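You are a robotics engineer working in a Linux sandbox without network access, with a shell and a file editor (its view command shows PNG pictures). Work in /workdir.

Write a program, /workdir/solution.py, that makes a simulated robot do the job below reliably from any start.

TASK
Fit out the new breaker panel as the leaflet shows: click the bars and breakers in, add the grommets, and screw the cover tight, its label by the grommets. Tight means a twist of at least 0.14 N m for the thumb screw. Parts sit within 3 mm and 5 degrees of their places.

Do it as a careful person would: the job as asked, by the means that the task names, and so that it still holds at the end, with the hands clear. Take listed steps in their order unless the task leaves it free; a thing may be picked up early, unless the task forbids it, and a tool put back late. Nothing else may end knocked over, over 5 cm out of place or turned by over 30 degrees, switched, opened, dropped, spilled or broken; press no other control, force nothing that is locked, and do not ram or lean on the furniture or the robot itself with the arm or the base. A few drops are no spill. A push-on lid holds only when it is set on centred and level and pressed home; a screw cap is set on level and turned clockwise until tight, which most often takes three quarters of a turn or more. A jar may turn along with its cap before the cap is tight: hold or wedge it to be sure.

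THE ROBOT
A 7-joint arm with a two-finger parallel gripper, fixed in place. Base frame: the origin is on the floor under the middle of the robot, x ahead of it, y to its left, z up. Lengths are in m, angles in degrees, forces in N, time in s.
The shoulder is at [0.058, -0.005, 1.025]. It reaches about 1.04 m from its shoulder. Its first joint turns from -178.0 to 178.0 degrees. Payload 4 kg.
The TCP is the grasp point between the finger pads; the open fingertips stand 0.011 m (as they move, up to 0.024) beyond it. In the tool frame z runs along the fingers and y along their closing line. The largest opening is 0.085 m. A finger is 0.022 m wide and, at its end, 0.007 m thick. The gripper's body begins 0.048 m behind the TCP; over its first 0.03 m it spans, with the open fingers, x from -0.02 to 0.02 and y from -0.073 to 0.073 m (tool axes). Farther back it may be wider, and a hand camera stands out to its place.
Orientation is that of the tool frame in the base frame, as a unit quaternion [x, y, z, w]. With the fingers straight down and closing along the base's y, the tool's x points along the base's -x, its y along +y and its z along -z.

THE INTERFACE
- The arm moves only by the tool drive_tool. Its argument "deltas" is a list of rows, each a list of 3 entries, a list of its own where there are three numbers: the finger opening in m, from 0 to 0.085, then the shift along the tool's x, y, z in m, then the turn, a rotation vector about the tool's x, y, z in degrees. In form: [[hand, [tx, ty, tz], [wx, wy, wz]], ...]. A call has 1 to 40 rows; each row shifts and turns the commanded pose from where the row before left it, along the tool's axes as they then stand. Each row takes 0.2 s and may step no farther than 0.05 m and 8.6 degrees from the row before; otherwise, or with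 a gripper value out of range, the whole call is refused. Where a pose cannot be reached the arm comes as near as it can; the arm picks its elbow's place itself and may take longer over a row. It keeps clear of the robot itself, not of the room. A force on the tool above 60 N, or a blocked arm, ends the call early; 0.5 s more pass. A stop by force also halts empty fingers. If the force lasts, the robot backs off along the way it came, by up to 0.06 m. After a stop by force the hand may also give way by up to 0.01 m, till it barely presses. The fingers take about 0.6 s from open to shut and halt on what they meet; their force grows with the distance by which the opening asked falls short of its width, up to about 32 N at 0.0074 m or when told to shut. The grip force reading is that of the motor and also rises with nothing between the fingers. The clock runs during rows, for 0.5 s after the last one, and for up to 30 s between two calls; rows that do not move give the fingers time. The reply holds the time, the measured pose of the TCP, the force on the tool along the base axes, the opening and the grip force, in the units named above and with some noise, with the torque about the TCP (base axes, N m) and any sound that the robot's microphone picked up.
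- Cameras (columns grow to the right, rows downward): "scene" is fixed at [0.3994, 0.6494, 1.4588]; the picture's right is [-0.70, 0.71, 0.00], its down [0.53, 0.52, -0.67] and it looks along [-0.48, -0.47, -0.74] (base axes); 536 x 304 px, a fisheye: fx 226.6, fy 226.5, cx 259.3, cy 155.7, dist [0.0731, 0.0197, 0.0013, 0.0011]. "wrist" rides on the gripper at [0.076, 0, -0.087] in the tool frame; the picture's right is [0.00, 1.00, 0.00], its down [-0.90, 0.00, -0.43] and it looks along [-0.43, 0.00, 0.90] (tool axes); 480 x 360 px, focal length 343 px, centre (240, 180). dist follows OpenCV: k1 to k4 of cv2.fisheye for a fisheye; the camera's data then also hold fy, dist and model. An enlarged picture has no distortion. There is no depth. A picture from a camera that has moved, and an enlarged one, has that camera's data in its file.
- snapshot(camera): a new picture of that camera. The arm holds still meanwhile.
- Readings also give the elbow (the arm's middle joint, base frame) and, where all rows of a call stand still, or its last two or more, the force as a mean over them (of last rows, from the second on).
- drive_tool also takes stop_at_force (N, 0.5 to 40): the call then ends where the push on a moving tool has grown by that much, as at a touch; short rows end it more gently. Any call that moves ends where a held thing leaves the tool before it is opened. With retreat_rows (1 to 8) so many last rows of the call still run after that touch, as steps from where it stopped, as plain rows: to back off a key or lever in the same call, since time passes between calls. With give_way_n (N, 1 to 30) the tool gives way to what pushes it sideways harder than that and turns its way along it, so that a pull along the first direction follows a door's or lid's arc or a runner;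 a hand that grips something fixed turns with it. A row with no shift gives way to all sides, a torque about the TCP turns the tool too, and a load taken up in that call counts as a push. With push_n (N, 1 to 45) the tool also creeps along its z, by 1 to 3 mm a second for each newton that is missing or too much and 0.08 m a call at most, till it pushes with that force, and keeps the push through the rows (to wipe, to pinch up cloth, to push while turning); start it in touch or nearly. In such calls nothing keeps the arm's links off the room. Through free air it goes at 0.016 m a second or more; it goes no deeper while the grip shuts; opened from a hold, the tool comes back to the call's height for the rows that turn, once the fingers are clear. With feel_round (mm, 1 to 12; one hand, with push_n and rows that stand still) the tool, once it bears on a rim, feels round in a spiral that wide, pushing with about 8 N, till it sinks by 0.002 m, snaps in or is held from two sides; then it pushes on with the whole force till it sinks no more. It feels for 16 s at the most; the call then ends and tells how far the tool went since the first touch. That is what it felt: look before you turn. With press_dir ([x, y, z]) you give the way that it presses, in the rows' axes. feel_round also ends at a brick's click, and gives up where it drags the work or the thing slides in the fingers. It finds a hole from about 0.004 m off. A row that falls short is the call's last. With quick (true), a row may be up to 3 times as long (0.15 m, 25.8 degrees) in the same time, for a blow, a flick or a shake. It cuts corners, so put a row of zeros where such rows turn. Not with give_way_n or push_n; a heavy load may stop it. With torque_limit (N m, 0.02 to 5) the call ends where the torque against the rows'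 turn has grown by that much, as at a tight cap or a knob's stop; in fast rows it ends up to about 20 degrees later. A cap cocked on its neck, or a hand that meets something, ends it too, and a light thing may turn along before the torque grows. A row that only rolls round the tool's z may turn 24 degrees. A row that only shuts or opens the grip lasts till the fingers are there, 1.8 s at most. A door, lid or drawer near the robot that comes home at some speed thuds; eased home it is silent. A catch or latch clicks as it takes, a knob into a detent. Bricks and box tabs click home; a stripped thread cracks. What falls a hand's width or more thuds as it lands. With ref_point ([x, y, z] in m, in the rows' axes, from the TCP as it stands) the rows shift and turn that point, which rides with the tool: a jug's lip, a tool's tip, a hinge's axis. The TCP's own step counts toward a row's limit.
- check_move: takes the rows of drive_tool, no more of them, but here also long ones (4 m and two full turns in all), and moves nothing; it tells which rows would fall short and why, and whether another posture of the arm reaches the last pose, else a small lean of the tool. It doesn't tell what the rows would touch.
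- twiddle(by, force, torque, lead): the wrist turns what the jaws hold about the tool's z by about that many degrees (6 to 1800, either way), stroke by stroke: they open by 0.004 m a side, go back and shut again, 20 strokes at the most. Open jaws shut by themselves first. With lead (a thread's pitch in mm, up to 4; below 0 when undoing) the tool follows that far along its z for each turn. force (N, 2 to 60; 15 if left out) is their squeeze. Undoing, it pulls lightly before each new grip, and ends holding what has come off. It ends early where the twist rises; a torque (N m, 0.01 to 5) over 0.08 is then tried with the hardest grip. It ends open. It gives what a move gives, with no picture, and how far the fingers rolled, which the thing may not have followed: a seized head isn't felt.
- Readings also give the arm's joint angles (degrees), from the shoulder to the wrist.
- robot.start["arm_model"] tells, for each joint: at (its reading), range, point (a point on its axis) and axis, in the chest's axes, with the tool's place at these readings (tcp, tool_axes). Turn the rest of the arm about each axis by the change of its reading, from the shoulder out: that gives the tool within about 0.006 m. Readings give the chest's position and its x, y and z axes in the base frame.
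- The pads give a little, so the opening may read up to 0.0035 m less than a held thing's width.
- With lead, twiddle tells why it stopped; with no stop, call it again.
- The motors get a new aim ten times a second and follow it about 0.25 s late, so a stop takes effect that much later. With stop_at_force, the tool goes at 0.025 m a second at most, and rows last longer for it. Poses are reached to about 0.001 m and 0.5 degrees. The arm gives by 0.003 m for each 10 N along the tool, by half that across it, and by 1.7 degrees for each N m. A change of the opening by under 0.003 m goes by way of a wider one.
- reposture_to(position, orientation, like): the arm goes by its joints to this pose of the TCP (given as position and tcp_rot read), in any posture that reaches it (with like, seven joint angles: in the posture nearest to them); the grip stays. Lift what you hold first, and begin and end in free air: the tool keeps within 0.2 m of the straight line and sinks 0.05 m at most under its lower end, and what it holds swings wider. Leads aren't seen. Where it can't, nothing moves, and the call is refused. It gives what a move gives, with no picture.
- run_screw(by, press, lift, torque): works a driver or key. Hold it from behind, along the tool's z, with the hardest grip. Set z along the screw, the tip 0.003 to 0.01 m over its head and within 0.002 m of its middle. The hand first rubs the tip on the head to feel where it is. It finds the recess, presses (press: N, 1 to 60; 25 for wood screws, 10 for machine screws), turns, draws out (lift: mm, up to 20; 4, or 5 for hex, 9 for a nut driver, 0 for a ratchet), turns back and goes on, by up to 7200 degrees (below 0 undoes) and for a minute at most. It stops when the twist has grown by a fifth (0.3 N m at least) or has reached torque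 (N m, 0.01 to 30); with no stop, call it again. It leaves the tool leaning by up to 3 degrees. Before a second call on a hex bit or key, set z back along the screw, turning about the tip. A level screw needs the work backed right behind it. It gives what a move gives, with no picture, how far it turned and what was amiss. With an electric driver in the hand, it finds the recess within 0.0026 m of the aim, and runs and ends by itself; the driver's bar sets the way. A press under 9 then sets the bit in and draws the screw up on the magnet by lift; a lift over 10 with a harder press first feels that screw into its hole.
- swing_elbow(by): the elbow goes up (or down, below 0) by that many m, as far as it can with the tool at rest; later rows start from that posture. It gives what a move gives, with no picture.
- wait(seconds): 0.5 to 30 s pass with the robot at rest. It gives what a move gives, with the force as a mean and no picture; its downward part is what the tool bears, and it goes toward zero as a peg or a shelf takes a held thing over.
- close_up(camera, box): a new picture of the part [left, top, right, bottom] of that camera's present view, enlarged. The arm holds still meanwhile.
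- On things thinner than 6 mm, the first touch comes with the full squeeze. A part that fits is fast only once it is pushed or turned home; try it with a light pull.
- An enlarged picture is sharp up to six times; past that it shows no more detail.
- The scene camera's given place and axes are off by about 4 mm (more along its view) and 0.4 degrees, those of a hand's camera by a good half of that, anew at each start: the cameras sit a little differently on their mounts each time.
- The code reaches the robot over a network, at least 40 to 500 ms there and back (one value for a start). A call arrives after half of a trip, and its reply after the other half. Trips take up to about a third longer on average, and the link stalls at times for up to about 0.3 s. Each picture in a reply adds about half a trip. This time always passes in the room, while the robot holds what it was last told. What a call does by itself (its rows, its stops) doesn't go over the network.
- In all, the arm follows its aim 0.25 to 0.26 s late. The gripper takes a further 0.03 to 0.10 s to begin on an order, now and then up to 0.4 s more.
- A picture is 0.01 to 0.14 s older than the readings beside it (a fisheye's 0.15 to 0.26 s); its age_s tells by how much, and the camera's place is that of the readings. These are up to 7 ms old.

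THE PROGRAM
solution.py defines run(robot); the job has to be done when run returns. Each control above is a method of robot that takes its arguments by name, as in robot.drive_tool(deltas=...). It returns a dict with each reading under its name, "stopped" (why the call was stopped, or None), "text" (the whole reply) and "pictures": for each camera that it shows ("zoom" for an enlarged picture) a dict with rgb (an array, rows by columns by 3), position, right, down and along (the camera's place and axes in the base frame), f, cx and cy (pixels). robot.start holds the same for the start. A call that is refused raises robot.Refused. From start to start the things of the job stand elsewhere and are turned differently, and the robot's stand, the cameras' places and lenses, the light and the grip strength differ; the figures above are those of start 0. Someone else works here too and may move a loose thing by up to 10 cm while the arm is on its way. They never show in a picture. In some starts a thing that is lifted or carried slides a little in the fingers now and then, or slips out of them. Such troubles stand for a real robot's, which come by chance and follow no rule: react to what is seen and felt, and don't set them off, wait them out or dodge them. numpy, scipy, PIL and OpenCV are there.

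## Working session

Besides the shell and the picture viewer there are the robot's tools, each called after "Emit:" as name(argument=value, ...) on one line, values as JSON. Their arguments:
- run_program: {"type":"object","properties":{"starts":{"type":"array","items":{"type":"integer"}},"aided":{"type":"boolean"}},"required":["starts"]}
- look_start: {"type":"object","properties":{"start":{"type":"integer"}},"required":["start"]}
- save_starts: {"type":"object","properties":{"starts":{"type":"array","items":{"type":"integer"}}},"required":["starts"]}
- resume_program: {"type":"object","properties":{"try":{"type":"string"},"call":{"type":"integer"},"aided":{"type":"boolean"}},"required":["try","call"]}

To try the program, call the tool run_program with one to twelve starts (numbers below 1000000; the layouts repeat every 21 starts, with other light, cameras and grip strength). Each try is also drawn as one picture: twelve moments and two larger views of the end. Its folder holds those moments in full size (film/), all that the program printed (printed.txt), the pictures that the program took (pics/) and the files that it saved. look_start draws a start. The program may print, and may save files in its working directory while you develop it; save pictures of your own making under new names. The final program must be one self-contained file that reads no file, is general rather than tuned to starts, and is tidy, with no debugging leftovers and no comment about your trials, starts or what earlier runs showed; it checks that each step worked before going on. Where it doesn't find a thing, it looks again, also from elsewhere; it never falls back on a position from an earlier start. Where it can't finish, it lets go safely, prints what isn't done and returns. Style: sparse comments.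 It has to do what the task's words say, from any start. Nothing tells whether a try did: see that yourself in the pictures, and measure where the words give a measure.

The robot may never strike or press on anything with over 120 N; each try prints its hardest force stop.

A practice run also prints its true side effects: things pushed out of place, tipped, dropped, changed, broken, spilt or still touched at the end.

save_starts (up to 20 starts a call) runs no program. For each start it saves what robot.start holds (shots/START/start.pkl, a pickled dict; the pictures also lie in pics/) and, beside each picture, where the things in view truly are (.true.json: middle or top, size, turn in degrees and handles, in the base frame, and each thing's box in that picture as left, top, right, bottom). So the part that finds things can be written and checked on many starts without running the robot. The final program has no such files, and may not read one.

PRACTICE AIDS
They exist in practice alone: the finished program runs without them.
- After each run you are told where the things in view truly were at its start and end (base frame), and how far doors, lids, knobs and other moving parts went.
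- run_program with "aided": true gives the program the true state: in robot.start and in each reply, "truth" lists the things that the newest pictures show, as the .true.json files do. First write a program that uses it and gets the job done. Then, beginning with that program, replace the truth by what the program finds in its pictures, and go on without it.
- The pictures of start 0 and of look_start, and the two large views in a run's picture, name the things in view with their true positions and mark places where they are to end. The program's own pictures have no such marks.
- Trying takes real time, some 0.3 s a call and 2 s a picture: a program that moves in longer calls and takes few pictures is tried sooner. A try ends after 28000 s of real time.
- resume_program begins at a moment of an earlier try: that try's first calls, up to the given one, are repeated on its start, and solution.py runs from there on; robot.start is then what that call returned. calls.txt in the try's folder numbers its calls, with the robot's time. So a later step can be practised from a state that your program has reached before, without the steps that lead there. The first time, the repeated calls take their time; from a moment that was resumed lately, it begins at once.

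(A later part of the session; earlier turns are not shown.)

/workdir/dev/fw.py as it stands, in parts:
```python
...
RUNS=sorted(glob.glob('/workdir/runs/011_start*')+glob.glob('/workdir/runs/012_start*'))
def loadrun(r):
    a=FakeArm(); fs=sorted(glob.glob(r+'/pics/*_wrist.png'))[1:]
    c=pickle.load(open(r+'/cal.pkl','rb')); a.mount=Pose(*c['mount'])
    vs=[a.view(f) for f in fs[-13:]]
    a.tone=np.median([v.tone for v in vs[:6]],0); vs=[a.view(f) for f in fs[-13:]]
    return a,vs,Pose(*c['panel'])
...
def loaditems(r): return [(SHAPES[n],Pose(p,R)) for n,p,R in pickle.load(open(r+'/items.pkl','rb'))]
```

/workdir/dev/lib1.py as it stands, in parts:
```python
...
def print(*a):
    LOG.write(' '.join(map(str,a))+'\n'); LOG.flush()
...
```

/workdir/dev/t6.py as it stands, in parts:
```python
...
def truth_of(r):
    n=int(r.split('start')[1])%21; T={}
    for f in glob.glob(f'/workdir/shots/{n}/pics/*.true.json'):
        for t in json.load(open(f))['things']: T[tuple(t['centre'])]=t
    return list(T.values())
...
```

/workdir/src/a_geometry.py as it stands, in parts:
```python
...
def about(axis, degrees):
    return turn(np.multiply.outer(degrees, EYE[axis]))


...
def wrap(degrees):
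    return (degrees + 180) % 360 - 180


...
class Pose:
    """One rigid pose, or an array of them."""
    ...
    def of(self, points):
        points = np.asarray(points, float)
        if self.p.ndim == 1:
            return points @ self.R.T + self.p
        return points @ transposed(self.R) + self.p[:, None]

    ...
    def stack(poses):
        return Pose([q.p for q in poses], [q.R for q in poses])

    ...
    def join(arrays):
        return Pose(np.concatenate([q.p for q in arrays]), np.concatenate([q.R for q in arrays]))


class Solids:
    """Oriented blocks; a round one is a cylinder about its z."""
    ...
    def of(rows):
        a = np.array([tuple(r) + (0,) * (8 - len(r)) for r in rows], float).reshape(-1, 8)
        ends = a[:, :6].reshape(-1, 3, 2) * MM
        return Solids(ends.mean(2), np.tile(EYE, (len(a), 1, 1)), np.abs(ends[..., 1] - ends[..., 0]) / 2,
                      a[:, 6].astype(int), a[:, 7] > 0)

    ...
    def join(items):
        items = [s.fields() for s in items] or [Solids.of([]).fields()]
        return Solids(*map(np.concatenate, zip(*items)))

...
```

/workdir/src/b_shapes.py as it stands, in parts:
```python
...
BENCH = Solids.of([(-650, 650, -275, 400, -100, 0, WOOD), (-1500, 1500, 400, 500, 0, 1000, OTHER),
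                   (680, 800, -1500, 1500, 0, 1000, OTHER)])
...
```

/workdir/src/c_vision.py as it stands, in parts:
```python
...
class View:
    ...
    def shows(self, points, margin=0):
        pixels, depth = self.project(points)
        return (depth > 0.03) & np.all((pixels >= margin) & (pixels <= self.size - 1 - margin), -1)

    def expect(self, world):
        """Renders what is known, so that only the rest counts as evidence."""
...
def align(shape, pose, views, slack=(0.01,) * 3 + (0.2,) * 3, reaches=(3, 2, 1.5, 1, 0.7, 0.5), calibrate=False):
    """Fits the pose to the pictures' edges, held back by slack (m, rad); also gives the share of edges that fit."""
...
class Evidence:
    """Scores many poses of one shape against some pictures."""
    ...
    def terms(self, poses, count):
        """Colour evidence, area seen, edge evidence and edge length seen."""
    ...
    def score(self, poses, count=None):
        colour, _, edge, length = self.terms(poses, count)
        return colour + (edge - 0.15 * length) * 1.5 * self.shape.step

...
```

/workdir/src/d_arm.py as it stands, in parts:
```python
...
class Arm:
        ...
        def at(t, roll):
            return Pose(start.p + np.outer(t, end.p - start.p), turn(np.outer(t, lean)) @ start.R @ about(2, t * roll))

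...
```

```bash
cd /workdir; cat src/d_arm.py src/e_scene.py
```

```text
# ---------------------------------------------------------------- arm

DOWN = np.diag([-1.0, 1.0, -1.0])
STILL = [0.0, 0.0, 0.0]


class Arm:
    """Turns poses into rows and keeps track of the commanded pose."""

    def __init__(self, robot):
        self.robot, start = robot, robot.start
        self.read(start)
        self.aim, self.opening = self.pose, 0.085
        points = np.array(start['arm_model']['point']) + start['chest position']
        self.shoulder = np.r_[points[0, :2], points[1, 2]]
        self.upper, self.fore = np.linalg.norm(points[3] - points[1]), np.linalg.norm(points[5] - points[3])
        self.wrist = np.linalg.norm(points[5] - start['position']) - 0.002
        self.lens = self.pose.inverse() * camera_pose(start['pictures']['wrist'])
        self.mount, self.tone = Pose(), TABLE_TONE

    def read(self, reply):
        self.pose = Pose(reply['position'], Rotation.from_quat(reply['tcp_rot']).as_matrix())
        self.width, self.joints = reply['gripper_width'], np.array(reply['joint angles'])
        self.force = np.array(reply.get('mean force', reply['wrist_force']))
        self.moment = np.array(reply['moment'])
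        self.stopped, self.heard = reply['stopped'] or '', str(reply.get('heard', ''))
        return reply

    def posture(self, poses):
        """Joint angles with the elbow up, and the shoulder's distance from the wrist."""
        x, z = poses.R[..., 0], poses.R[..., 2]
        w = poses.p - z * self.wrist - self.shoulder
        span, a, b = np.linalg.norm(w, axis=-1), self.upper, self.fore
        bend = np.degrees(np.arccos(np.clip((span ** 2 - a * a - b * b) / (2 * a * b), -1, 1)))
        lift = between(w, UP) - np.degrees(np.arccos(np.clip((a * a + span ** 2 - b * b) / (2 * a * span), -1, 1)))
        pan = np.degrees(np.arctan2(w[..., 1], w[..., 0]))
        frame = about(2, pan) @ about(1, lift + bend)
        v = np.einsum('...i,...ij->...j', z, frame)
        twist, pitch = np.degrees(np.arctan2(v[..., 1], v[..., 0])), between(v, UP)
        v = np.einsum('...i,...ij->...j', -x, frame @ about(2, twist) @ about(1, pitch))
        roll = -np.degrees(np.arctan2(v[..., 1], v[..., 0]))
        return np.stack([pan, lift, 0 * pan, bend, -twist, pitch, roll], -1), span

    def strain(self, poses):
        """0 for an easy pose, over 1 for one out of reach."""
        q, span = self.posture(poses)
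        full = self.upper + self.fore
        terms = [(span - full + 0.036) / 0.03, (q[..., 3] - 122) / 16, (q[..., 5] - 100) / 13, (28 - q[..., 5]) / 18,
                 (np.abs(q[..., 4]) - 85) / 35, (np.abs(q[..., 6]) - 135) / 27, (2 - q[..., 1]) / 25]
        return np.maximum(np.max(terms, 0), 0)

    def line(self, start, end, count):
        """Poses from start to end, rolling the way that the last joint allows."""
        lean = swing(start.R[:, 2], end.R[:, 2])
        rest = (turn(lean) @ start.R).T @ end.R
        roll = np.degrees(np.arctan2(rest[1, 0], rest[0, 0]))
        t = np.linspace(0, 1, 13)

        def at(t, roll):
            return Pose(start.p + np.outer(t, end.p - start.p), turn(np.outer(t, lean)) @ start.R @ about(2, t * roll))

        last = np.unwrap(self.posture(at(t, roll))[0][:, 6], period=360)
        if abs(last[-1]) > 180 and abs(roll) > 20:
            roll -= 360 * np.sign(roll)
        return at(np.linspace(0, 1, count + 1), roll)

    def route(self, stops, start=None, step=0.045, angle=8.2):
        """The poses that the rows lead through, the start first."""
        poses = [Pose.stack([start or self.aim])]
        for end in stops:
            begin = poses[-1][-1]
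            rough = self.line(begin, end, 12)
            turned = angle_of(transposed(rough.R[:-1]) @ rough.R[1:]).max() * 12
            count = int(max(np.linalg.norm(end.p - begin.p) / step, turned / angle)) + 1
            poses.append(self.line(begin, end, count)[1:])
        return Pose.join(poses)

    def follow(self, route, settle=0, **options):
        """Drives along a route that begins at the commanded pose; True if nothing stopped it."""
        steps = route[:-1].inverse() * route[1:]
        rows = [[self.opening, p.tolist(), w.tolist()] for p, w in zip(steps.p, turn_vector(steps.R))]
        rows += [[self.opening, STILL, STILL]] * settle
        heard = ''
        for first in range(0, len(rows), 40):
            self.read(self.robot.drive_tool(deltas=rows[first:first + 40], **options))
            heard = self.heard = heard + self.heard
            if self.stopped:
                self.aim = self.pose
                return False
        self.aim = route[-1]
        if np.linalg.norm(self.force) < 5 and not options:
            off = self.pose.p - self.aim.p
            if np.linalg.norm(off) > 0.004 or angle_of(self.pose.R @ self.aim.R.T) > 2:
                self.aim, self.stopped = self.pose, 'fell short'
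                return False
            self.aim = Pose(self.aim.p + 0.25 * off, turn(0.25 * turn_vector(self.pose.R @ self.aim.R.T)) @ self.aim.R)
        return True

    def move(self, *stops, step=0.045, angle=8.2, settle=0, **options):
        return self.follow(self.route(stops, step=step, angle=angle), settle, **options)

    def hold_still(self, rows=2):
        self.read(self.robot.drive_tool(deltas=[[self.opening, STILL, STILL]] * rows))

    def grip(self, opening):
        self.opening = float(np.clip(opening, 0, 0.085))
        self.hold_still(1)

    def reposture(self, pose):
        like = self.posture(pose)[0]
        try:
            self.read(self.robot.reposture_to(position=pose.p.tolist(), like=like.tolist(),
                                              orientation=Rotation.from_matrix(pose.R).as_quat().tolist()))
        except self.robot.Refused:
            return False
        self.aim = self.pose if self.stopped else pose
        return not self.stopped

    def picture(self, target=None, size=None):
        """A wrist picture, or an enlarged one of size metres about the target."""
        if target is not None:
            q = (self.pose * self.lens * self.mount).inverse().of(target)
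            info = self.robot.start['pictures']['wrist']
            full = np.array(info['rgb'].shape[1::-1], float)
            half = full / 2 * np.clip(size / q[2] * info['f'] / full[1], 0.2, 1)
            centre = np.clip(q[:2] / q[2] * info['f'] + [info['cx'], info['cy']], half, full - half)
            if half[0] < 0.42 * full[0]:
                box = np.r_[centre - half, centre + half].round().astype(int).tolist()
                return View(self.robot.close_up(camera='wrist', box=box)['pictures']['zoom'], self)
        return View(self.robot.snapshot(camera='wrist')['pictures']['wrist'], self)

    def viewpoint(self, target, distance, heading, lean=0, roll=0):
        """The tool's pose for a camera that looks at the target, leaning from plumb toward heading."""
        tool = about(2, heading + 180) @ DOWN
        level = turn(swing((tool @ self.lens.R)[:, 2], -UP)) @ tool
        R = turn(about(2, heading)[:, 1] * -lean) @ about(2, roll) @ level
        return Pose(target - (R @ self.lens.R)[:, 2] * distance - R @ self.lens.p, R)


# ---------------------------------------------------------------- looking round

TABLE_HEIGHT = 0.74


class Failure(Exception):
    pass


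class Thing:
    def __init__(self, shape, pose=None):
        self.shape, self.pose, self.last, self.placed = shape, pose, pose, False


class Scout:
    """Knows where things are, and moves the hand among them."""

    def __init__(self, robot):
        self.arm, self.random = Arm(robot), np.random.default_rng(1)
        self.panel, self.things, self.table = None, [], TABLE_HEIGHT

    def solids(self, *without):
        parts = [t.shape.solids.at(t.pose) for t in self.things if t.pose is not None and t not in without]
        if self.panel is None:
            return Solids.of([(-2000, 2000, -2000, 2000, 0, self.table / MM + 150)])
        return Solids.join(parts + [PANEL.solids.at(self.panel), BENCH.at(self.panel)])

    def on_panel(self, x, y, z=0):
        return self.panel.of(np.array([x, y, z]) * MM)

    def passable(self, route, body, world, margin):
        """Whether the route is in reach and keeps the margin, or at least the room that its ends have."""
        strain = self.arm.strain(route)
        if strain.max() > max(1, strain[0] + 0.05):
            return False
        gap = gaps(body, route, world, margin + MM).min(1)
        sweep = np.linalg.norm(np.diff(route.of(body.centre), axis=0), axis=-1).max(1)
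        gone = np.r_[0, np.cumsum(sweep)]
        wanted = np.minimum(margin, np.minimum(gap[0] + 0.15 * gone, gap[-1] + 0.15 * (gone[-1] - gone)))
        return bool(np.all(gap >= wanted - 3e-4))

    def way(self, end, body, world, margin=0.015, start=None):
        """The stops of the shortest clear way among some simple ones, or None."""
        start = start or self.arm.aim
        ways = [[end]]
        for rise in (0.02, 0.04, 0.06, 0.09, 0.13, 0.2):
            top = max(start.p[2], end.p[2]) + rise - 0.02
            up, over = start.raised(top - start.p[2]), end.raised(top - end.p[2])
            ways += [[up, end], [over, end], [up, over, end], [start.backed(rise), end.backed(rise), end]]
        half = self.arm.line(start, end, 2)[1]
        for radius, height in itertools.product((0.6, 0.5, 0.42), (0.14, 0.22, 0.32)):
            hub = Pose(np.r_[self.arm.shoulder[:2] + unit((half.p - self.arm.shoulder)[:2]) * radius, self.table + height], half.R)
            plumb = Pose(hub.p, turn(swing(hub.R[:, 2], -UP)) @ hub.R)
            for middle, rise in itertools.product((hub, plumb), (0, 0.04, 0.1)):
                ways.append([start.raised(rise), middle, end.raised(rise), end])
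                ways.append([start.backed(rise), middle, end.backed(rise), end])

        def length(stops):
            return np.linalg.norm(np.diff([q.p for q in [start] + stops], axis=0), axis=1).sum() + 0.005 * len(stops)

        for stops in sorted(ways, key=length):
            if self.passable(self.arm.route(stops, start, 0.012, 4), body, world, margin):
                return stops
        return None

    def travel(self, end, settle=2):
        """Takes the empty hand to a pose."""
        arm = self.arm
        for _ in range(3):
            stops = self.way(end, hand_shape(max(arm.opening, arm.width)), self.solids())
            if stops is None:
                return False
            if arm.move(*stops, settle=settle):
                return True
            if arm.stopped != 'fell short':
                arm.move(arm.aim.backed(0.02).raised(0.01))
        return False

    def viewpoints(self, target, distance, leans, others=()):
        """Clear poses that look at the target, the handiest and most unlike the other views first."""
        arm = self.arm
        poses = Pose.stack([arm.viewpoint(target, distance, heading, lean, roll) for lean in leans
                            for heading in range(0, 360, 30) for roll in range(0, 360 if lean else 1, 45)])
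        strain = arm.strain(poses)
        poses, strain = poses[strain < 0.7], strain[strain < 0.7]
        world = self.solids()
        eyes = (poses * arm.lens).p
        cost = strain + np.linalg.norm(poses.p - arm.aim.p, axis=1) + angle_of(poses.R @ arm.aim.R.T) / 150
        cost += np.abs(arm.posture(poses)[0][:, 6] - arm.joints[6]) / 400
        cost += 20 * (0.04 - gaps(hand_shape(arm.opening), poses, world, 0.04).min(1))
        for view in others:
            cost += 1.5 * np.maximum(1 - between(eyes - target, view.pose.p - target) / 45, 0)
        sight = np.array([world.distances(np.linspace(target + UP * 0.012, eye, 12)[2:]).min() for eye in eyes])
        cost += 3 * (sight < 0.002)
        return [poses[i] for i in np.argsort(cost) if gaps(hand_shape(arm.opening), poses[[i]], world).min() > 0.016]

    def look_at(self, target, distance, leans=(15, 30), others=(), size=None):
        for extra in (0, 0.07, 0.15):
            for pose in self.viewpoints(target, distance + extra, leans + (40, 50) * (extra > 0), others)[:4]:
                if self.travel(pose):
                    return self.arm.picture(target if size else None, size)
        return self.arm.picture()

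    def unfold(self):
        """Brings the arm into the elbow-up posture that the plans assume."""
        arm = self.arm
        heading = np.degrees(np.arctan2(*(arm.pose.p - arm.shoulder)[1::-1]))
        pose = self.overview(np.clip(heading, -35, 15))
        if abs(arm.joints[2]) > 8 and abs(arm.joints[0] - heading) > 90 or not arm.move(pose):
            arm.reposture(pose)
        if abs(arm.joints[2]) > 8:
            arm.reposture(pose)

    def overview(self, heading):
        return self.arm.viewpoint(np.r_[about(2, heading)[:2, 0] * 0.66, self.table], 0.52, heading, 12)

    def fit_panel(self, views):
        for view in views:
            view.expect(Solids.of([(-3000, 3000, -3000, 3000, 0, self.table / MM, WOOD)]))
        found = Evidence(PANEL, views, self.random).search(
            lambda n: about(2, self.random.uniform(0, 360, n)), Floor(self.table), lambda p: p[:, 0] > 0.1, 5000)
        slack = (0.01, 0.01, 0.003, 0.005, 0.005, 0.1)
        fits = [align(PANEL, pose, views, slack, (8, 5, 3, 2, 1.5, 1)) for pose in found[:3]]
        if not fits:
            return None, 0
        best = max(fits, key=lambda fit: fit[1])[0]
        fits += [align(PANEL, best * Pose([x * PITCH * MM, 0, 0]), views, slack, (4, 3, 2, 1)) for x in (-1, -0.5, 0.5, 1)]
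        return max(fits, key=lambda fit: fit[1])

    def find_panel(self):
        arm = self.arm
        self.unfold()
        here = np.degrees(np.arctan2(*arm.pose.p[1::-1]))
        for heading in sorted((-35, 15), key=lambda h: abs(h - here)) + [-10, -60, 40, -85, 65]:
            self.travel(self.overview(heading))
            view = arm.picture()
            pose, fit = self.fit_panel([view])
            if fit > 0.6 and view.shows(pose.of(PANEL.corners)).mean() > 0.7:
                self.panel, arm.tone = pose, view.tone
                return view
        raise Failure("the panel's box was not found")

    def calibrate(self, first):
        """Finds the box and the camera's seat on the hand together, from unlike views."""
        arm, views = self.arm, [first]
        for _ in range(5):
            poses = self.viewpoints(self.on_panel(0, 0, 40), 0.31, (10, 25, 38), views)
            unlike = [min(angle_of(pose.R @ view.tool.R.T) for view in views) for pose in poses]
            for i in sorted(range(len(poses)), key=lambda i: i / len(poses) - min(unlike[i], 80) / 60)[:6]:
                if self.travel(poses[i], settle=3):
                    views.append(arm.picture())
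                    break
        slack = (0.01, 0.01, 0.003, 0.002, 0.002, 0.1)
        for reaches in ((4, 3, 2, 1.5, 1), (1, 0.7, 0.5, 0.5, 0.5)):
            level = Pose(self.panel.p, about(2, self.panel.yaw))
            self.panel, fit = align(PANEL, level, views, slack, reaches, calibrate=True)
        self.panel, self.table = Pose(self.panel.p, about(2, self.panel.yaw)), self.panel.p[2]
        arm.tone = np.median([view.tone for view in views], 0)
        if fit < 0.55:
            raise Failure("the panel's box could not be measured")
        return views
```

```bash
cd /workdir; cat dev/fw.py dev/t6.py dev/t7.py dev/x1.py dev/build.sh
```

```text
import glob, json, pickle, time, sys
SRC=''.join(open(f).read() for f in sorted(glob.glob('/workdir/src/*.py')))
exec(compile(SRC,'solution','exec'))
from PIL import Image
def loadpic(f):
    d=json.load(open(f[:-4]+'.json')); d['rgb']=np.array(Image.open(f).convert('RGB')); return d
def save(im,f='my/m.png'): Image.fromarray(np.asarray(im).astype(np.uint8)).save('/workdir/'+f)
def tile(ims,cols):
    h=max(i.shape[0] for i in ims); w=max(i.shape[1] for i in ims); W=np.zeros((h*((len(ims)+cols-1)//cols),w*cols,3),np.uint8)
    for k,i in enumerate(ims): W[k//cols*h:k//cols*h+i.shape[0],k%cols*w:k%cols*w+i.shape[1]]=i
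    return W
class FakeArm:
    def __init__(s): s.mount=Pose(); s.tone=TABLE_TONE; s.width=0.085; s.lens=Pose([0.076,0,-0.0876],np.array([[0,1,0],[-0.9028,0,-0.43],[-0.43,0,0.9028]]).T)
    def view(s,pic,width=0.085):
        if isinstance(pic,str): pic=loadpic(pic)
        s.pose=camera_pose(pic)*s.lens.inverse(); s.width=width; return View(pic,s)
def draw(view,items,k=2,im=None):
    if im is None: im=cv2.resize(view.rgb,None,fx=k,fy=k,interpolation=cv2.INTER_CUBIC)
    for shape,pose,*c in items:
        rows=view.outline(shape,pose)
        for (u,v) in view.project(pose.of(rows[:,:3]))[0]:
            cv2.circle(im,(int(round((u+.5)*k-.5)),int(round((v+.5)*k-.5))),1 if k>1.5 else 0,c[0] if c else (255,0,255),-1)
    return im
PAL=np.array([(200,160,110),(255,240,190),(130,130,140),(0,0,0),(255,0,0),(0,0,255),(255,255,0),(0,170,0),(255,255,255),(190,130,0),(150,220,255),(255,0,255)],np.uint8)
RUNS=sorted(glob.glob('/workdir/runs/011_start*')+glob.glob('/workdir/runs/012_start*'))
def loadrun(r):
    a=FakeArm(); fs=sorted(glob.glob(r+'/pics/*_wrist.png'))[1:]
    c=pickle.load(open(r+'/cal.pkl','rb')); a.mount=Pose(*c['mount'])
    vs=[a.view(f) for f in fs[-13:]]
    a.tone=np.median([v.tone for v in vs[:6]],0); vs=[a.view(f) for f in fs[-13:]]
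    return a,vs,Pose(*c['panel'])
SHAPES={s.name:s for s in list(globals().values()) if isinstance(s,Shape)}
def loaditems(r): return [(SHAPES[n],Pose(p,R)) for n,p,R in pickle.load(open(r+'/items.pkl','rb'))]
from fw import *
from t3 import resid,report
np.set_printoptions(suppress=True,linewidth=200)
rng=np.random.default_rng(0)
def truth_of(r):
    n=int(r.split('start')[1])%21; T={}
    for f in glob.glob(f'/workdir/shots/{n}/pics/*.true.json'):
        for t in json.load(open(f))['things']: T[tuple(t['centre'])]=t
    return list(T.values())
LIST=((LEAFLET,1),(COVER,1),(STRIP,1),(REST,2),(DOUBLE,1),(RED_20,3),(BLUE_15,3),(YELLOW_GF,2),(MAIN,1),(GROUND_BAR,1),(NEUTRAL_BAR,1),(GROMMET,3),(SCREW,4))
def survey(r,verbose=True):
    a,vs,P=loadrun(r); W=[PANEL.looks.at(P),BENCH.at(P)]; items=[(PANEL,P)]; T=truth_of(r); lines=[]
    def within(p):
        q=P.inverse().of(p); return (np.abs(q[:,0])<0.68)&(q[:,1]>-0.3)&(q[:,1]<0.42)
    for sh,cnt in LIST:
        t=time.time()
        for v in vs: v.expect(Solids.join(W))
        e=Evidence(sh,vs,rng); fixed=sh in (LEAFLET,STRIP,REST)
        res=e.search(lambda n:about(2,P.yaw+rng.uniform(-1,1,n)*(6 if fixed else 180))@sh.rests[0],Floor(P.p[2]+0.012*(sh is COVER)),within,1500*cnt+1000,3*cnt+2)
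        got=[];s=sh.name[:8]+':'
        for p in res:
            if any(np.linalg.norm(p.of(sh.middle)-g.of(sh.middle))<0.012 or gaps(sh.solids,Pose.stack([p]),sh.solids.at(g)).min()<-0.004 for g in got): continue
            free=sh in (COVER,LEAFLET)
            p,q=align(sh,p,vs,(0.01,0.01,0.01,.1,.1,.1) if free else (0.01,0.01,0.003 if sh is SCREW else 1e-5,1e-5,1e-5,.2),(12,8,5,4,3,2,1,.7) if free else (3,2,1.5,1,.7))
            c,ar,ed,ln=e.terms(Pose.stack([p]),None)[:,0]; got.append(p)
            m=p.of(sh.middle); tt=min(T,key=lambda t:np.linalg.norm(m-t['centre'])); d=(m-tt['centre'])*1000
            s+=' [%.2f %.2f %.2f'%(c/ar,ed/ln,q)+(' d%.1f,%.1f,%.1f y%.0f'%(*d,(p.yaw-tt['yaw']+(180 if len(sh.same)==1 else 90))%(360 if len(sh.same)==1 else 180)-(180 if len(sh.same)==1 else 90)) if np.linalg.norm(d)<15 else '')+']'
            if ed/ln>0.3 and q>0.6 and sum(i[0] is sh for i in items)<cnt: W.append(sh.looks.at(p)); items.append((sh,p))
            if len(got)>cnt+1: break
        if verbose: print(s,'%.1fs'%(time.time()-t))
    return a,vs,P,items
if __name__=='__main__':
    for r in [RUNS[int(i)] for i in sys.argv[1:]]:
        print(r); a,vs,P,items=survey(r)
        for v in vs: v.world=None
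        save(tile([draw(v,items,2) for v in (vs[7],vs[8],vs[9],vs[10])],2))
from t6 import *
def one(r):
    t=time.process_time(); a,vs,P,items=survey(r,False); T=truth_of(r); E=[]
    for s,p in items:
        m=p.of(s.middle); tt=min(T,key=lambda t:np.linalg.norm(m-t['centre'])); d=(m-tt['centre'])*1000
        k=360 if len(s.same)==1 else 180
        if np.linalg.norm(d)<15 and s is not REST: E.append((s.name,*d,0 if s is SCREW else (p.yaw-tt['yaw']+k/2)%k-k/2))
    print(r[-8:],[(s.name[:8],sum(i[0] is s for i in items)-c) for s,c in LIST if sum(i[0] is s for i in items)!=c],[(e[0],np.round(e[1:],1)) for e in E if np.hypot(*e[1:3])>1.3 or abs(e[4])>2],'%.0fs'%(time.process_time()-t),flush=True)
    pickle.dump([(s.name,p.p,p.R) for s,p in items],open(r+'/items.pkl','wb'))
    return E
if __name__=='__main__':
    import multiprocessing as mp
    E=sum(mp.Pool(2).map(one,RUNS),[])
    for n in sorted({e[0] for e in E}):
        x=np.array([e[1:] for e in E if e[0]==n]); x=x[np.abs(x[:,3])<20]; print(n,len(x),x.mean(0).round(2),x.std(0).round(2))

import time, pickle
LOG=open('log.txt','w')
def log(*a): LOG.write(' '.join(map(str,a))+'\n'); LOG.flush()
def run(robot):
    s=Scout(robot); a=s.arm
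    rd=a.read
    def read(r):
        rd(r); log('  t',r['t'],np.round(a.pose.p,3),a.joints,a.stopped[:80]); return r
    a.read=read
    t=time.process_time()
    v=s.find_panel(); log('panel',s.panel.p,s.panel.yaw,time.process_time()-t)
    views=s.calibrate(v); log('calibrated',s.panel.p,s.panel.yaw,a.mount.p*1000,turn_vector(a.mount.R),len(views),time.process_time()-t)
    for x,y,d in ((-380,100,.42),(-380,-120,.42),(-100,-170,.36),(150,-170,.36),(430,-100,.45),(430,50,.45)):
        s.look_at(s.on_panel(x,y),d); log('look',x,y,time.process_time()-t)
    s.look_at(s.on_panel(0,200,150),.42,(40,50))
    robot.close_up(camera='wrist',box=[120,90,360,270])
    pickle.dump(dict(panel=(s.panel.p,s.panel.R),mount=(a.mount.p,a.mount.R)),open('cal.pkl','wb'))
    print('panel',s.panel.p.round(4),round(s.panel.yaw,2),(a.mount.p*1000).round(1),turn_vector(a.mount.R).round(2))
#!/bin/bash
cd /workdir; cat src/*.py "$@" > solution.py; python3 -c "import ast;ast.parse(open('solution.py').read())" && wc -l solution.py
```

View /workdir/start0/pics/000_scene.png

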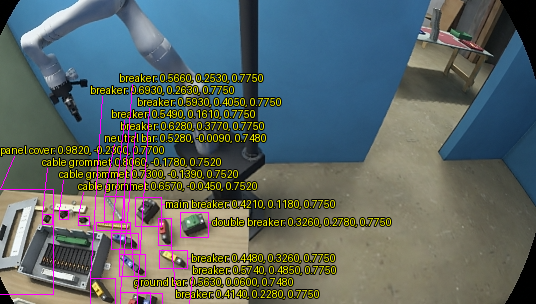

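```bash
cd /workdir; ls runs runs/011_start*/pics | head -80; cat dev/mont.py; cat shots/0/pics/000_scene.true.json | head -c 3000
```

```text
runs:
002_start1
003_start7
004_start2
004_start2_m.npy
005_start2
005_start2_m.npy
006_start2
007_start2
008_start2
008_start23
008_start44
008_start65
009_start44
010_start0
010_start1
011_start0
011_start1
012_start24
012_start25
012_start26
012_start28
012_start30
012_start31
012_start32
012_start35
012_start40

runs/011_start0/pics:
000_scene.json
000_scene.png
000_wrist.json
000_wrist.png
004_wrist.json
004_wrist.png
006_wrist.json
006_wrist.png
009_wrist.json
009_wrist.png
011_wrist.json
011_wrist.png
014_wrist.json
014_wrist.png
017_wrist.json
017_wrist.png
019_wrist.json
019_wrist.png
022_wrist.json
022_wrist.png
024_wrist.json
024_wrist.png
027_wrist.json
027_wrist.png
029_wrist.json
029_wrist.png
032_wrist.json
032_wrist.png
034_wrist.json
034_wrist.png
036_wrist.json
036_wrist.png
037_zoom.json
037_zoom.png

runs/011_start1/pics:
000_scene.json
000_scene.png
000_wrist.json
000_wrist.png
004_wrist.json
004_wrist.png
007_wrist.json
007_wrist.png
010_wrist.json
010_wrist.png
013_wrist.json
013_wrist.png
015_wrist.json
015_wrist.png
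018_wrist.json
import sys, glob
from PIL import Image, ImageDraw
def mont(files, out, cols=4, scale=1.0):
    ims=[Image.open(f).convert('RGB') for f in files]
    w=int(max(i.size[0] for i in ims)*scale); h=int(max(i.size[1] for i in ims)*scale)
    W=Image.new('RGB',(w*min(cols,len(ims)),h*((len(ims)+cols-1)//cols)))
    for k,(f,i) in enumerate(zip(files,ims)):
        i=i.resize((int(i.size[0]*scale),int(i.size[1]*scale)),Image.LANCZOS)
        ImageDraw.Draw(i).text((3,3),f.split('/')[-1][:-4],fill=(255,0,255))
        W.paste(i,((k%cols)*w,(k//cols)*h))
    W.save(out)
if __name__=='__main__':
    mont(sys.argv[3:], 'my/m.png', int(sys.argv[1]), float(sys.argv[2]))
{"time_s": 0.0, "things": [{"name": "cable grommet", "centre": [0.657, -0.045, 0.752], "size": [0.03, 0.013, 0.024], "yaw": 147.0, "tilt": 0, "foot_top_z": [0.74, 0.764], "box": [78, 216, 89, 225]}, {"name": "cable grommet", "centre": [0.73, -0.139, 0.752], "size": [0.03, 0.013, 0.024], "yaw": 180.0, "tilt": 0, "foot_top_z": [0.74, 0.764], "box": [59, 210, 68, 219]}, {"name": "cable grommet", "centre": [0.806, -0.178, 0.752], "size": [0.03, 0.013, 0.024], "yaw": -140.0, "tilt": 0, "foot_top_z": [0.74, 0.764], "box": [42, 214, 52, 224]}, {"name": "panel cover", "centre": [0.982, -0.23, 0.77], "size": [0.32, 0.19, 0.025], "yaw": -118.0, "tilt": 0, "foot_top_z": [0.758, 0.783], "box": [-25, 189, 53, 294]}, {"name": "neutral bar", "centre": [0.528, -0.009, 0.748], "size": [0.14, 0.012, 0.016], "yaw": 95.0, "tilt": 0, "foot_top_z": [0.74, 0.756], "box": [104, 196, 124, 221]}, {"name": "ground bar", "centre": [0.563, 0.06, 0.748], "size": [0.14, 0.012, 0.016], "yaw": -45.0, "tilt": 0, "foot_top_z": [0.74, 0.756], "box": [96, 222, 130, 230]}, {"name": "main breaker", "centre": [0.421, 0.118, 0.775], "size": [0.037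, 0.076, 0.07], "yaw": -71.0, "tilt": 0, "foot_top_z": [0.74, 0.81], "box": [135, 197, 161, 226]}, {"name": "double breaker", "centre": [0.326, 0.278, 0.775], "size": [0.037, 0.076, 0.07], "yaw": -108.0, "tilt": 0, "foot_top_z": [0.74, 0.81], "box": [180, 212, 208, 237]}, {"name": "breaker", "centre": [0.628, 0.377, 0.775], "size": [0.018, 0.076, 0.07], "yaw": -51.0, "tilt": 0, "foot_top_z": [0.74, 0.81], "box": [120, 292, 150, 325]}, {"name": "breaker", "centre": [0.549, 0.161, 0.775], "size": [0.018, 0.076, 0.07], "yaw": 39.0, "tilt": 0, "foot_top_z": [0.74, 0.81], "box": [111, 233, 138, 249]}, {"name": "breaker", "centre": [0.448, 0.326, 0.775], "size": [0.018, 0.076, 0.07], "yaw": -156.0, "tilt": 0, "foot_top_z": [0.74, 0.81], "box": [159, 250, 187, 268]}, {"name": "breaker", "centre": [0.414, 0.228, 0.775], "size": [0.018, 0.076, 0.07], "yaw": 152.0, "tilt": 0, "foot_top_z": [0.74, 0.81], "box": [158, 218, 171, 245]}, {"name": "breaker", "centre": [0.574, 0.485, 0.775], "size": [0.018, 0.076, 0.07], "yaw": -97.0, "tilt": 0, "foot_top_z": [0.74, 0.81], "box": [152, 314, 188, 341]}, {"name": "breaker", "centre": [0.593, 0.405, 0.775], "size": [0.018, 0.076, 0.07], "yaw": 134.0, "tilt": 0, "foot_top_z": [0.74, 0.81], "box": [137, 293, 162, 325]}, {"name": "breaker", "centre": [0.693, 0.263, 0.775], "size": [0.018, 0.076, 0.07], "yaw": -173.0, "tilt": 0, "foot_top_z": [0.74, 0.81], "box": [90, 278, 115, 304]}, {"name": "breaker", "centre": [0.566, 0.253, 0.775], "size": [0.018, 0.076, 0.07], "yaw": 17.0, "tilt": 0, "foot_top_z": [0.74, 0.81], "box": [119, 254, 145, 276]}]}
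```

```bash
cd /workdir; python3 dev/mont.py 3 1.0 $(ls runs/011_start0/pics/*_wrist.png | tail -9)
```

```text
(no output)
```

View /workdir/my/m.png

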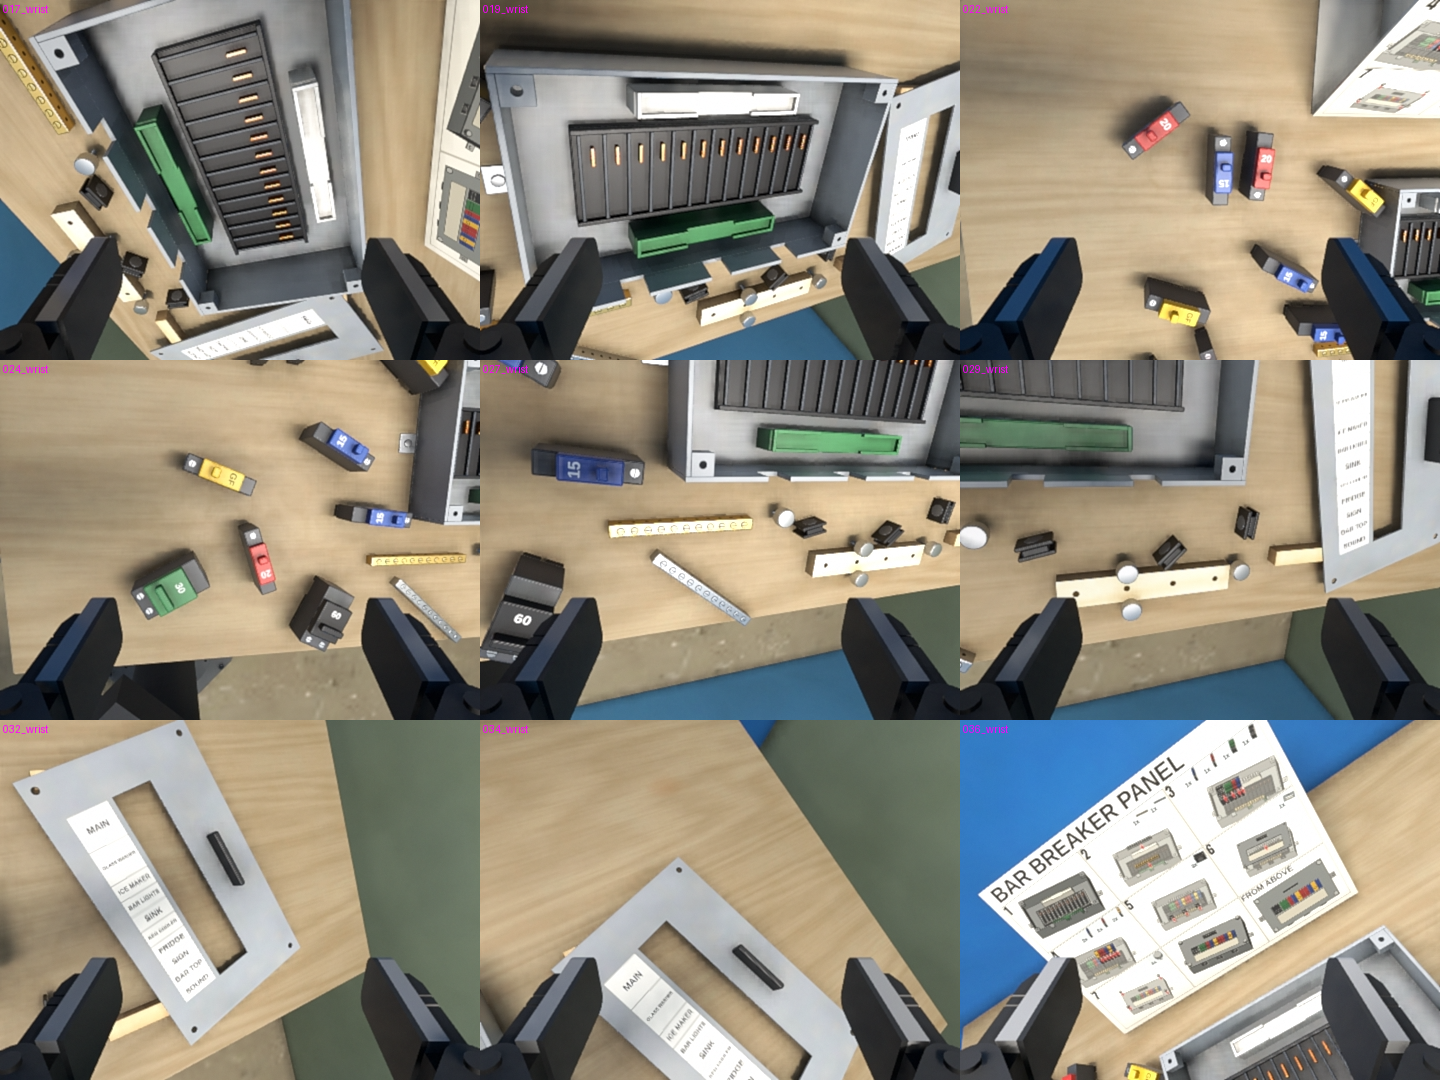

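```bash
cd /workdir; export OMP_NUM_THREADS=1; cat > dev/t10.py <<'E'
from t6 import *
def one(r):
    a,vs,P=loadrun(r); items=loaditems(r); T=truth_of(r); out=[]
    br=[(s,p) for s,p in items if 'breaker' in s.name]
    W=Solids.join([s.looks.at(p) for s,p in items if 'breaker' not in s.name]+[BENCH.at(P)])
    for k,(s,p) in enumerate(br):
        tt=min(T,key=lambda t:np.linalg.norm(p.of(s.middle)-t['centre']))
        if abs(wrap(p.yaw-tt['yaw']))>90: p=p*Pose(R=about(2,180))
        use=[v for v in vs if v.shows(p.of(s.middle))]
        w=Solids.join([W]+[q.looks.at(u) for j,(q,u) in enumerate(br) if j!=k])
        for v in use: v.expect(w)
        e=Evidence(s,use,rng); row=[]
        for f in (0,180):
            q,fit=align(s,p*Pose(R=about(2,f)),use,(0.01,0.01,1e-5,1e-5,1e-5,.2),(2,1,.7))
            c,ar,ed,ln=e.terms(Pose.stack([q]),None)[:,0]
            row.append((fit,c/ar,ed/ln,e.score(Pose.stack([q]))[0]*1e3))
        out.append(np.subtract(*row))
    return out
if __name__=='__main__':
    import multiprocessing as mp
    E=np.array(sum(mp.Pool(2).map(one,RUNS),[]))
    print(len(E),(E<0).sum(0),E.mean(0).round(3),E.std(0).round(3),E.min(0).round(3))
E
cd dev; time python3 t10.py
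```

```text
110 [0 0 0 0] [0.1   0.046 0.074 1.225] [0.042 0.015 0.038 0.593] [0.039 0.016 0.001 0.08 ]
real	0m42.363s
user	1m12.753s
sys	0m0.856s
```

```bash
cd /workdir; cat dev/e4.py; grep -il "left the tool" runs/*/printed.txt runs/*/calls.txt; head -c 2500 runs/008_start23/printed.txt
```

```text
def run(robot):
    a = Arm2(robot)
    O=np.array([0.5398,-0.35,0.74]); B=rz(-90)
    p=np.array([0.55,-0.4,0.95]); R=toolR(0)
    a.post(p,R,like=[-35,30,0,80,0,70,-120])
    for ax in (0,1):
        out=[]
        for k in (1,2,3,4,5,6,5,4,3,2,1,0,0.5,0,0.5,0):
            a.mv(p+np.eye(3)[ax]*k*0.0004,tag=None); out.append(np.round((a.p-a.cp)*1000,1).tolist())
        print(out)
    # neutral bar: closing across it
    R=toolR(90+4); P=np.array([0.31,-0.25,0.74+0.007+tip(0.012)])
    a.mv(P+[0,0,0.12],R,grip=0.03); a.fine(P+[0,0,0.03]); a.mv(a.cp-[0,0,0.03],step=0.01)
    a.mv(a.cp,grip=0.0,still=2,tag='shut'); a.mv(a.cp+[0,0,0.12],still=2,tag='lift'); a.snap()
    R=toolR(90); P=O+B@[0,0.065,0.032+0.007+tip(0.012)]
    a.mv(P+[0,0,0.09],R); a.fine(P+[0,0,0.015]); a.snap()
    a.mv(a.cp-[0,0,0.02],step=0.002,stop_at_force=3,still=0,tag='touch')
    for i in range(12):
        a.mv(a.cp-[0,0,0.001],still=2,tag='push')
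    a.snap()
    a.mv(a.cp+[0,0,0.009],still=2,tag='back')
    for i in range(3): a.mv(a.cp+[0,0,0.002],still=2,tag='pull')
    a.mv(a.cp-[0,0,0.003],still=2,tag='back')
    a.mv(a.cp,grip=0.02,still=2,tag='open'); a.mv(a.cp+[0,0,0.12]); a.snap()
    # main breaker by the ends of its nose
    R=toolR(-112+180); P=np.array([0.366,-0.102,0.74+0.0505+tip(0.044)])
    a.mv(P+[0,0,0.12],R,grip=0.058); a.snap(); a.fine(P+[0,0,0.03]); a.mv(a.cp-[0,0,0.03],step=0.01)
    a.mv(a.cp,grip=0.0,still=2,tag='shut'); a.mv(a.cp+[0,0,0.10],still=2,tag='lift'); a.snap()
    R=toolR(-90); P=O+B@[-0.095,0,0.015+0.0505+tip(0.044)]
    a.mv(P+[0,0,0.09],R); a.fine(P+[0,0,0.015]); a.snap()
    a.mv(a.cp-[0,0,0.025],step=0.002,stop_at_force=3,still=0,tag='touch')
    for i in range(14):
        a.mv(a.cp-[0,0,0.001],still=2,tag='push')
    a.snap()
    a.mv(a.cp+[0,0,0.009],still=2,tag='back')
    for i in range(3): a.mv(a.cp+[0,0,0.002],still=2,tag='pull')
    a.mv(a.cp-[0,0,0.003],still=2,tag='back')
    a.mv(a.cp,grip=0.055,still=2,tag='open'); a.mv(a.cp+[0,0,0.12]); a.snap()
```

```bash
cd /workdir; cat dev/e5.py; ls runs/008_start23; for s in 2 23 44 65; do echo == $s; grep -i -n "left\|slid\|drop" runs/008_start$s/printed.txt | cut -c1-200 | head; done; head -30 runs/008_start23/printed.txt | cut -c1-200
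```

```text
def run(robot):
    a = Arm2(robot)
    p=np.array([0.5,-0.05,1.0]); R=toolR(0)
    a.post(p,R,like=[0,30,0,80,0,70,-90])
    def things():
        return [t for t in a.last['truth'] if 'breaker' in t['name']]
    def near(P):
        return min(things(),key=lambda t:np.linalg.norm(np.subtract(t['centre'],P)))
    a.upd(robot.snapshot(camera='scene')); first=things()
    for k,t0 in enumerate(first*2):
        a.upd(robot.wait(seconds=0.5))
        t=near(t0['centre'])
        if t['tilt']>3 or t['foot_top_z'][0]>0.745: continue
        c=np.array(t['centre']); yaw=t['yaw']%180
        deep=k>=len(first)
        R=toolR(yaw); P=np.array([c[0],c[1],0.74+(0.022+tip(0.076) if deep else 0.0505+tip(0.044))])
        a.mv([P[0],P[1],0.9],R,grip=0.085 if deep else 0.056,tag=None)
        t1=near(c)
        if np.linalg.norm(np.subtract(t1['centre'],c))>0.002:
            print('MOVED',a.last['t'],t,t1); continue
        a.mv(P+[0,0,0.05],tag=None)
        t1=near(c)
        if np.linalg.norm(np.subtract(t1['centre'],c))>0.002:
            print('MOVED2',a.last['t'],t,t1); a.mv([P[0],P[1],0.9],tag=None); continue
        a.mv(P,step=0.015,tag=None,stop_at_force=15)
        a.mv(a.cp,grip=0.0,still=1,tag=None); rel0=np.array(near(c)['centre'])-a.p; t0=a.last['t']; out=[]; lost=False
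        for d in ([0,0,0.09],[0,0.15,0.09],[0.0,0.3,0.09],[0,0.15,0.09],[0,0,0.09]):
            r=a.mv(P+d,tag=None); t1=near(a.p+rel0); rel=np.array(t1['centre'])-a.p-rel0
            if abs(rel).max()>0.0016 or t1['tilt']>1 or abs((t1['yaw']-t['yaw']+180)%360-180)>1.5: out.append((round(r['t']-t0,1),np.round(rel*1000).tolist(),t1['tilt'],t1['yaw']-t['yaw']))
            if r['stopped']: out.append(r['stopped'][:50]); out.append(np.round(a.p-P,3).tolist()); lost=True; a.cp=a.p.copy(); a.cR=a.R.copy(); break
        print(k,'deep' if deep else 'nose',t['name'],t0,a.last['gripper_width'],a.last['grip_force'],out)
        if not lost: a.mv(P,step=0.02,stop_at_force=4,tag=None)
        a.mv(a.cp,grip=0.085 if deep else 0.056,still=1,tag=None); a.mv([a.cp[0],a.cp[1],0.92],tag=None)
calls.txt
film
film.png
log.txt
pics
printed.txt
solution.py
== 2
== 23
== 44
== 65
```

```bash
cd /workdir; for s in 2 23 44 65; do echo == $s; cut -c1-260 runs/008_start$s/log.txt | grep -v '\[\]$' | head -12; done
```

```text
== 2
post [ 0.5  -0.05  1.  ] err [-0.2  0.   0.4] None [35.0, 30.7, 65.9, 91.2, -28.4, 77.0, -145.7]
0 nose main breaker 10.8 0.0001 21.2 [(2.4, [6.0, -14.0, -93.0], 0, 237.0), 'stopped in row 4: the held thing left the tool; th', [0.0, 0.103, 0.093]]
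2 nose breaker 47.3 0.0 18.3 [(4.6, [-3.0, -73.0, -90.0], 0, 0.0), 'stopped in row 4: the held thing left the tool; th', [0.0, 0.3, 0.091]]
4 nose breaker 84.3 0.0004 21.7 [(1.0, [-31.0, 34.0, -87.0], 35, -14.0), (1.9, [-23.0, 41.0, -118.0], 90, -4.0), 'stopped in row 2: the held thing left the tool; th', [-0.002, 0.001, 0.091]]
6 nose breaker 119.3 0.0 21.5 [(6.9, [2.0, 25.0, -91.0], 0, -1.0), 'stopped in row 4: the held thing left the tool; th', [0.0, 0.146, 0.091]]
MOVED2 203.2 {'name': 'double breaker', 'centre': [0.373, -0.013, 0.775], 'size': [0.037, 0.076, 0.07], 'yaw': 125.0, 'tilt': 0, 'foot_top_z': [0.74, 0.81]} {'name': 'double breaker', 'centre': [0.442, 0.034, 0.775], 'size': [0.037, 0.076, 0.07], 'yaw': 125.0,
12 deep breaker 212.8 0.0761 25.4 [(6.8, [-0.0, 0.0, -4.0], 0, 0.0), (8.1, [1.0, -0.0, -4.0], 0, 0.0)]
== 23
post [ 0.5  -0.05  1.  ] err [-0.2  0.4 -0.5] None [34.6, 30.3, 65.0, 91.3, -28.2, 76.7, -145.8]
0 nose main breaker 25.1 0.044 38.5 [(4.7, [1.0, 1.0, -4.0], 0, 0.0), (6.5, [0.0, 0.0, -4.0], 0, 0.0), (8.1, [1.0, 1.0, -4.0], 0, 0.0)]
1 nose double breaker 50.2 0.0 30.5 [(7.7, [1.0, 63.0, -91.0], 0, -2.0), 'stopped in row 4: the held thing left the tool; th', [0.001, 0.15, 0.091]]
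4 nose breaker 120.2 0.0439 39.0 [(9.5, [0.0, 0.0, -3.0], 0, 0.0)]
7 nose breaker 197.1 0.0 30.9 [(7.1, [-15.0, -55.0, -108.0], 89, 40.0), (8.2, [-22.0, -61.0, -117.0], 90, -36.0), 'stopped in row 1: the held thing left the tool; th', [0.0, 0.15, 0.092]]
MOVED2 287.9 {'name': 'main breaker', 'centre': [0.366, -0.102, 0.775], 'size': [0.037, 0.076, 0.07], 'yaw': -112.0, 'tilt': 0, 'foot_top_z': [0.74, 0.81]} {'name': 'main breaker', 'centre': [0.333, -0.052, 0.775], 'size': [0.037, 0.076, 0.07], 'yaw': -111.0, 
15 deep breaker 376.2 0.0762 38.3 [(4.6, [0.0, 0.0, -4.0], 0, 0.0), (6.2, [1.0, 0.0, -3.0], 0, 0.0), (7.9, [0.0, 0.0, -4.0], 0, 0.0)]
== 44
post [ 0.5  -0.05  1.  ] err [-0.6  0.1  0.1] None [35.1, 30.7, 66.0, 91.3, -28.5, 76.9, -145.7]
== 65
post [ 0.5  -0.05  1.  ] err [0.1 0.4 0.2] None [34.9, 30.4, 65.2, 91.2, -27.9, 76.6, -146.3]
7 nose breaker 189.4 0.0 26.3 [(1.6, [-94.0, -13.0, -93.0], 0, -74.0), 'stopped in row 2: the held thing left the tool; th', [0.0, -0.0, 0.095]]
10 deep main breaker 253.0 0.0002 26.4 [(2.0, [2.0, 0.0, -92.0], 0, 0.0), 'stopped in row 2: the held thing left the tool; th', [-0.002, 0.001, 0.09]]
13 deep breaker 291.6 0.0763 34.8 [(2.6, [1.0, 1.0, -6.0], 0, 0.0), (4.9, [0.0, 1.0, -7.0], 0, 0.0), (6.4, [1.0, 0.0, -6.0], 1, 0.0), (8.7, [1.0, 0.0, -7.0], 0, 0.0)]
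14 deep breaker 317.4 0.0 26.3 [(3.3, [44.0, -264.0, -91.0], 0, -132.0), 'stopped in row 4: the held thing left the tool; th', [0.0, 0.151, 0.09]]
17 deep breaker 382.9 0.0001 24.9 [(3.3, [1.0, -82.0, -88.0], 0, 0.0), 'stopped in row 4: the held thing left the tool; th', [0.001, 0.151, 0.091]]
```

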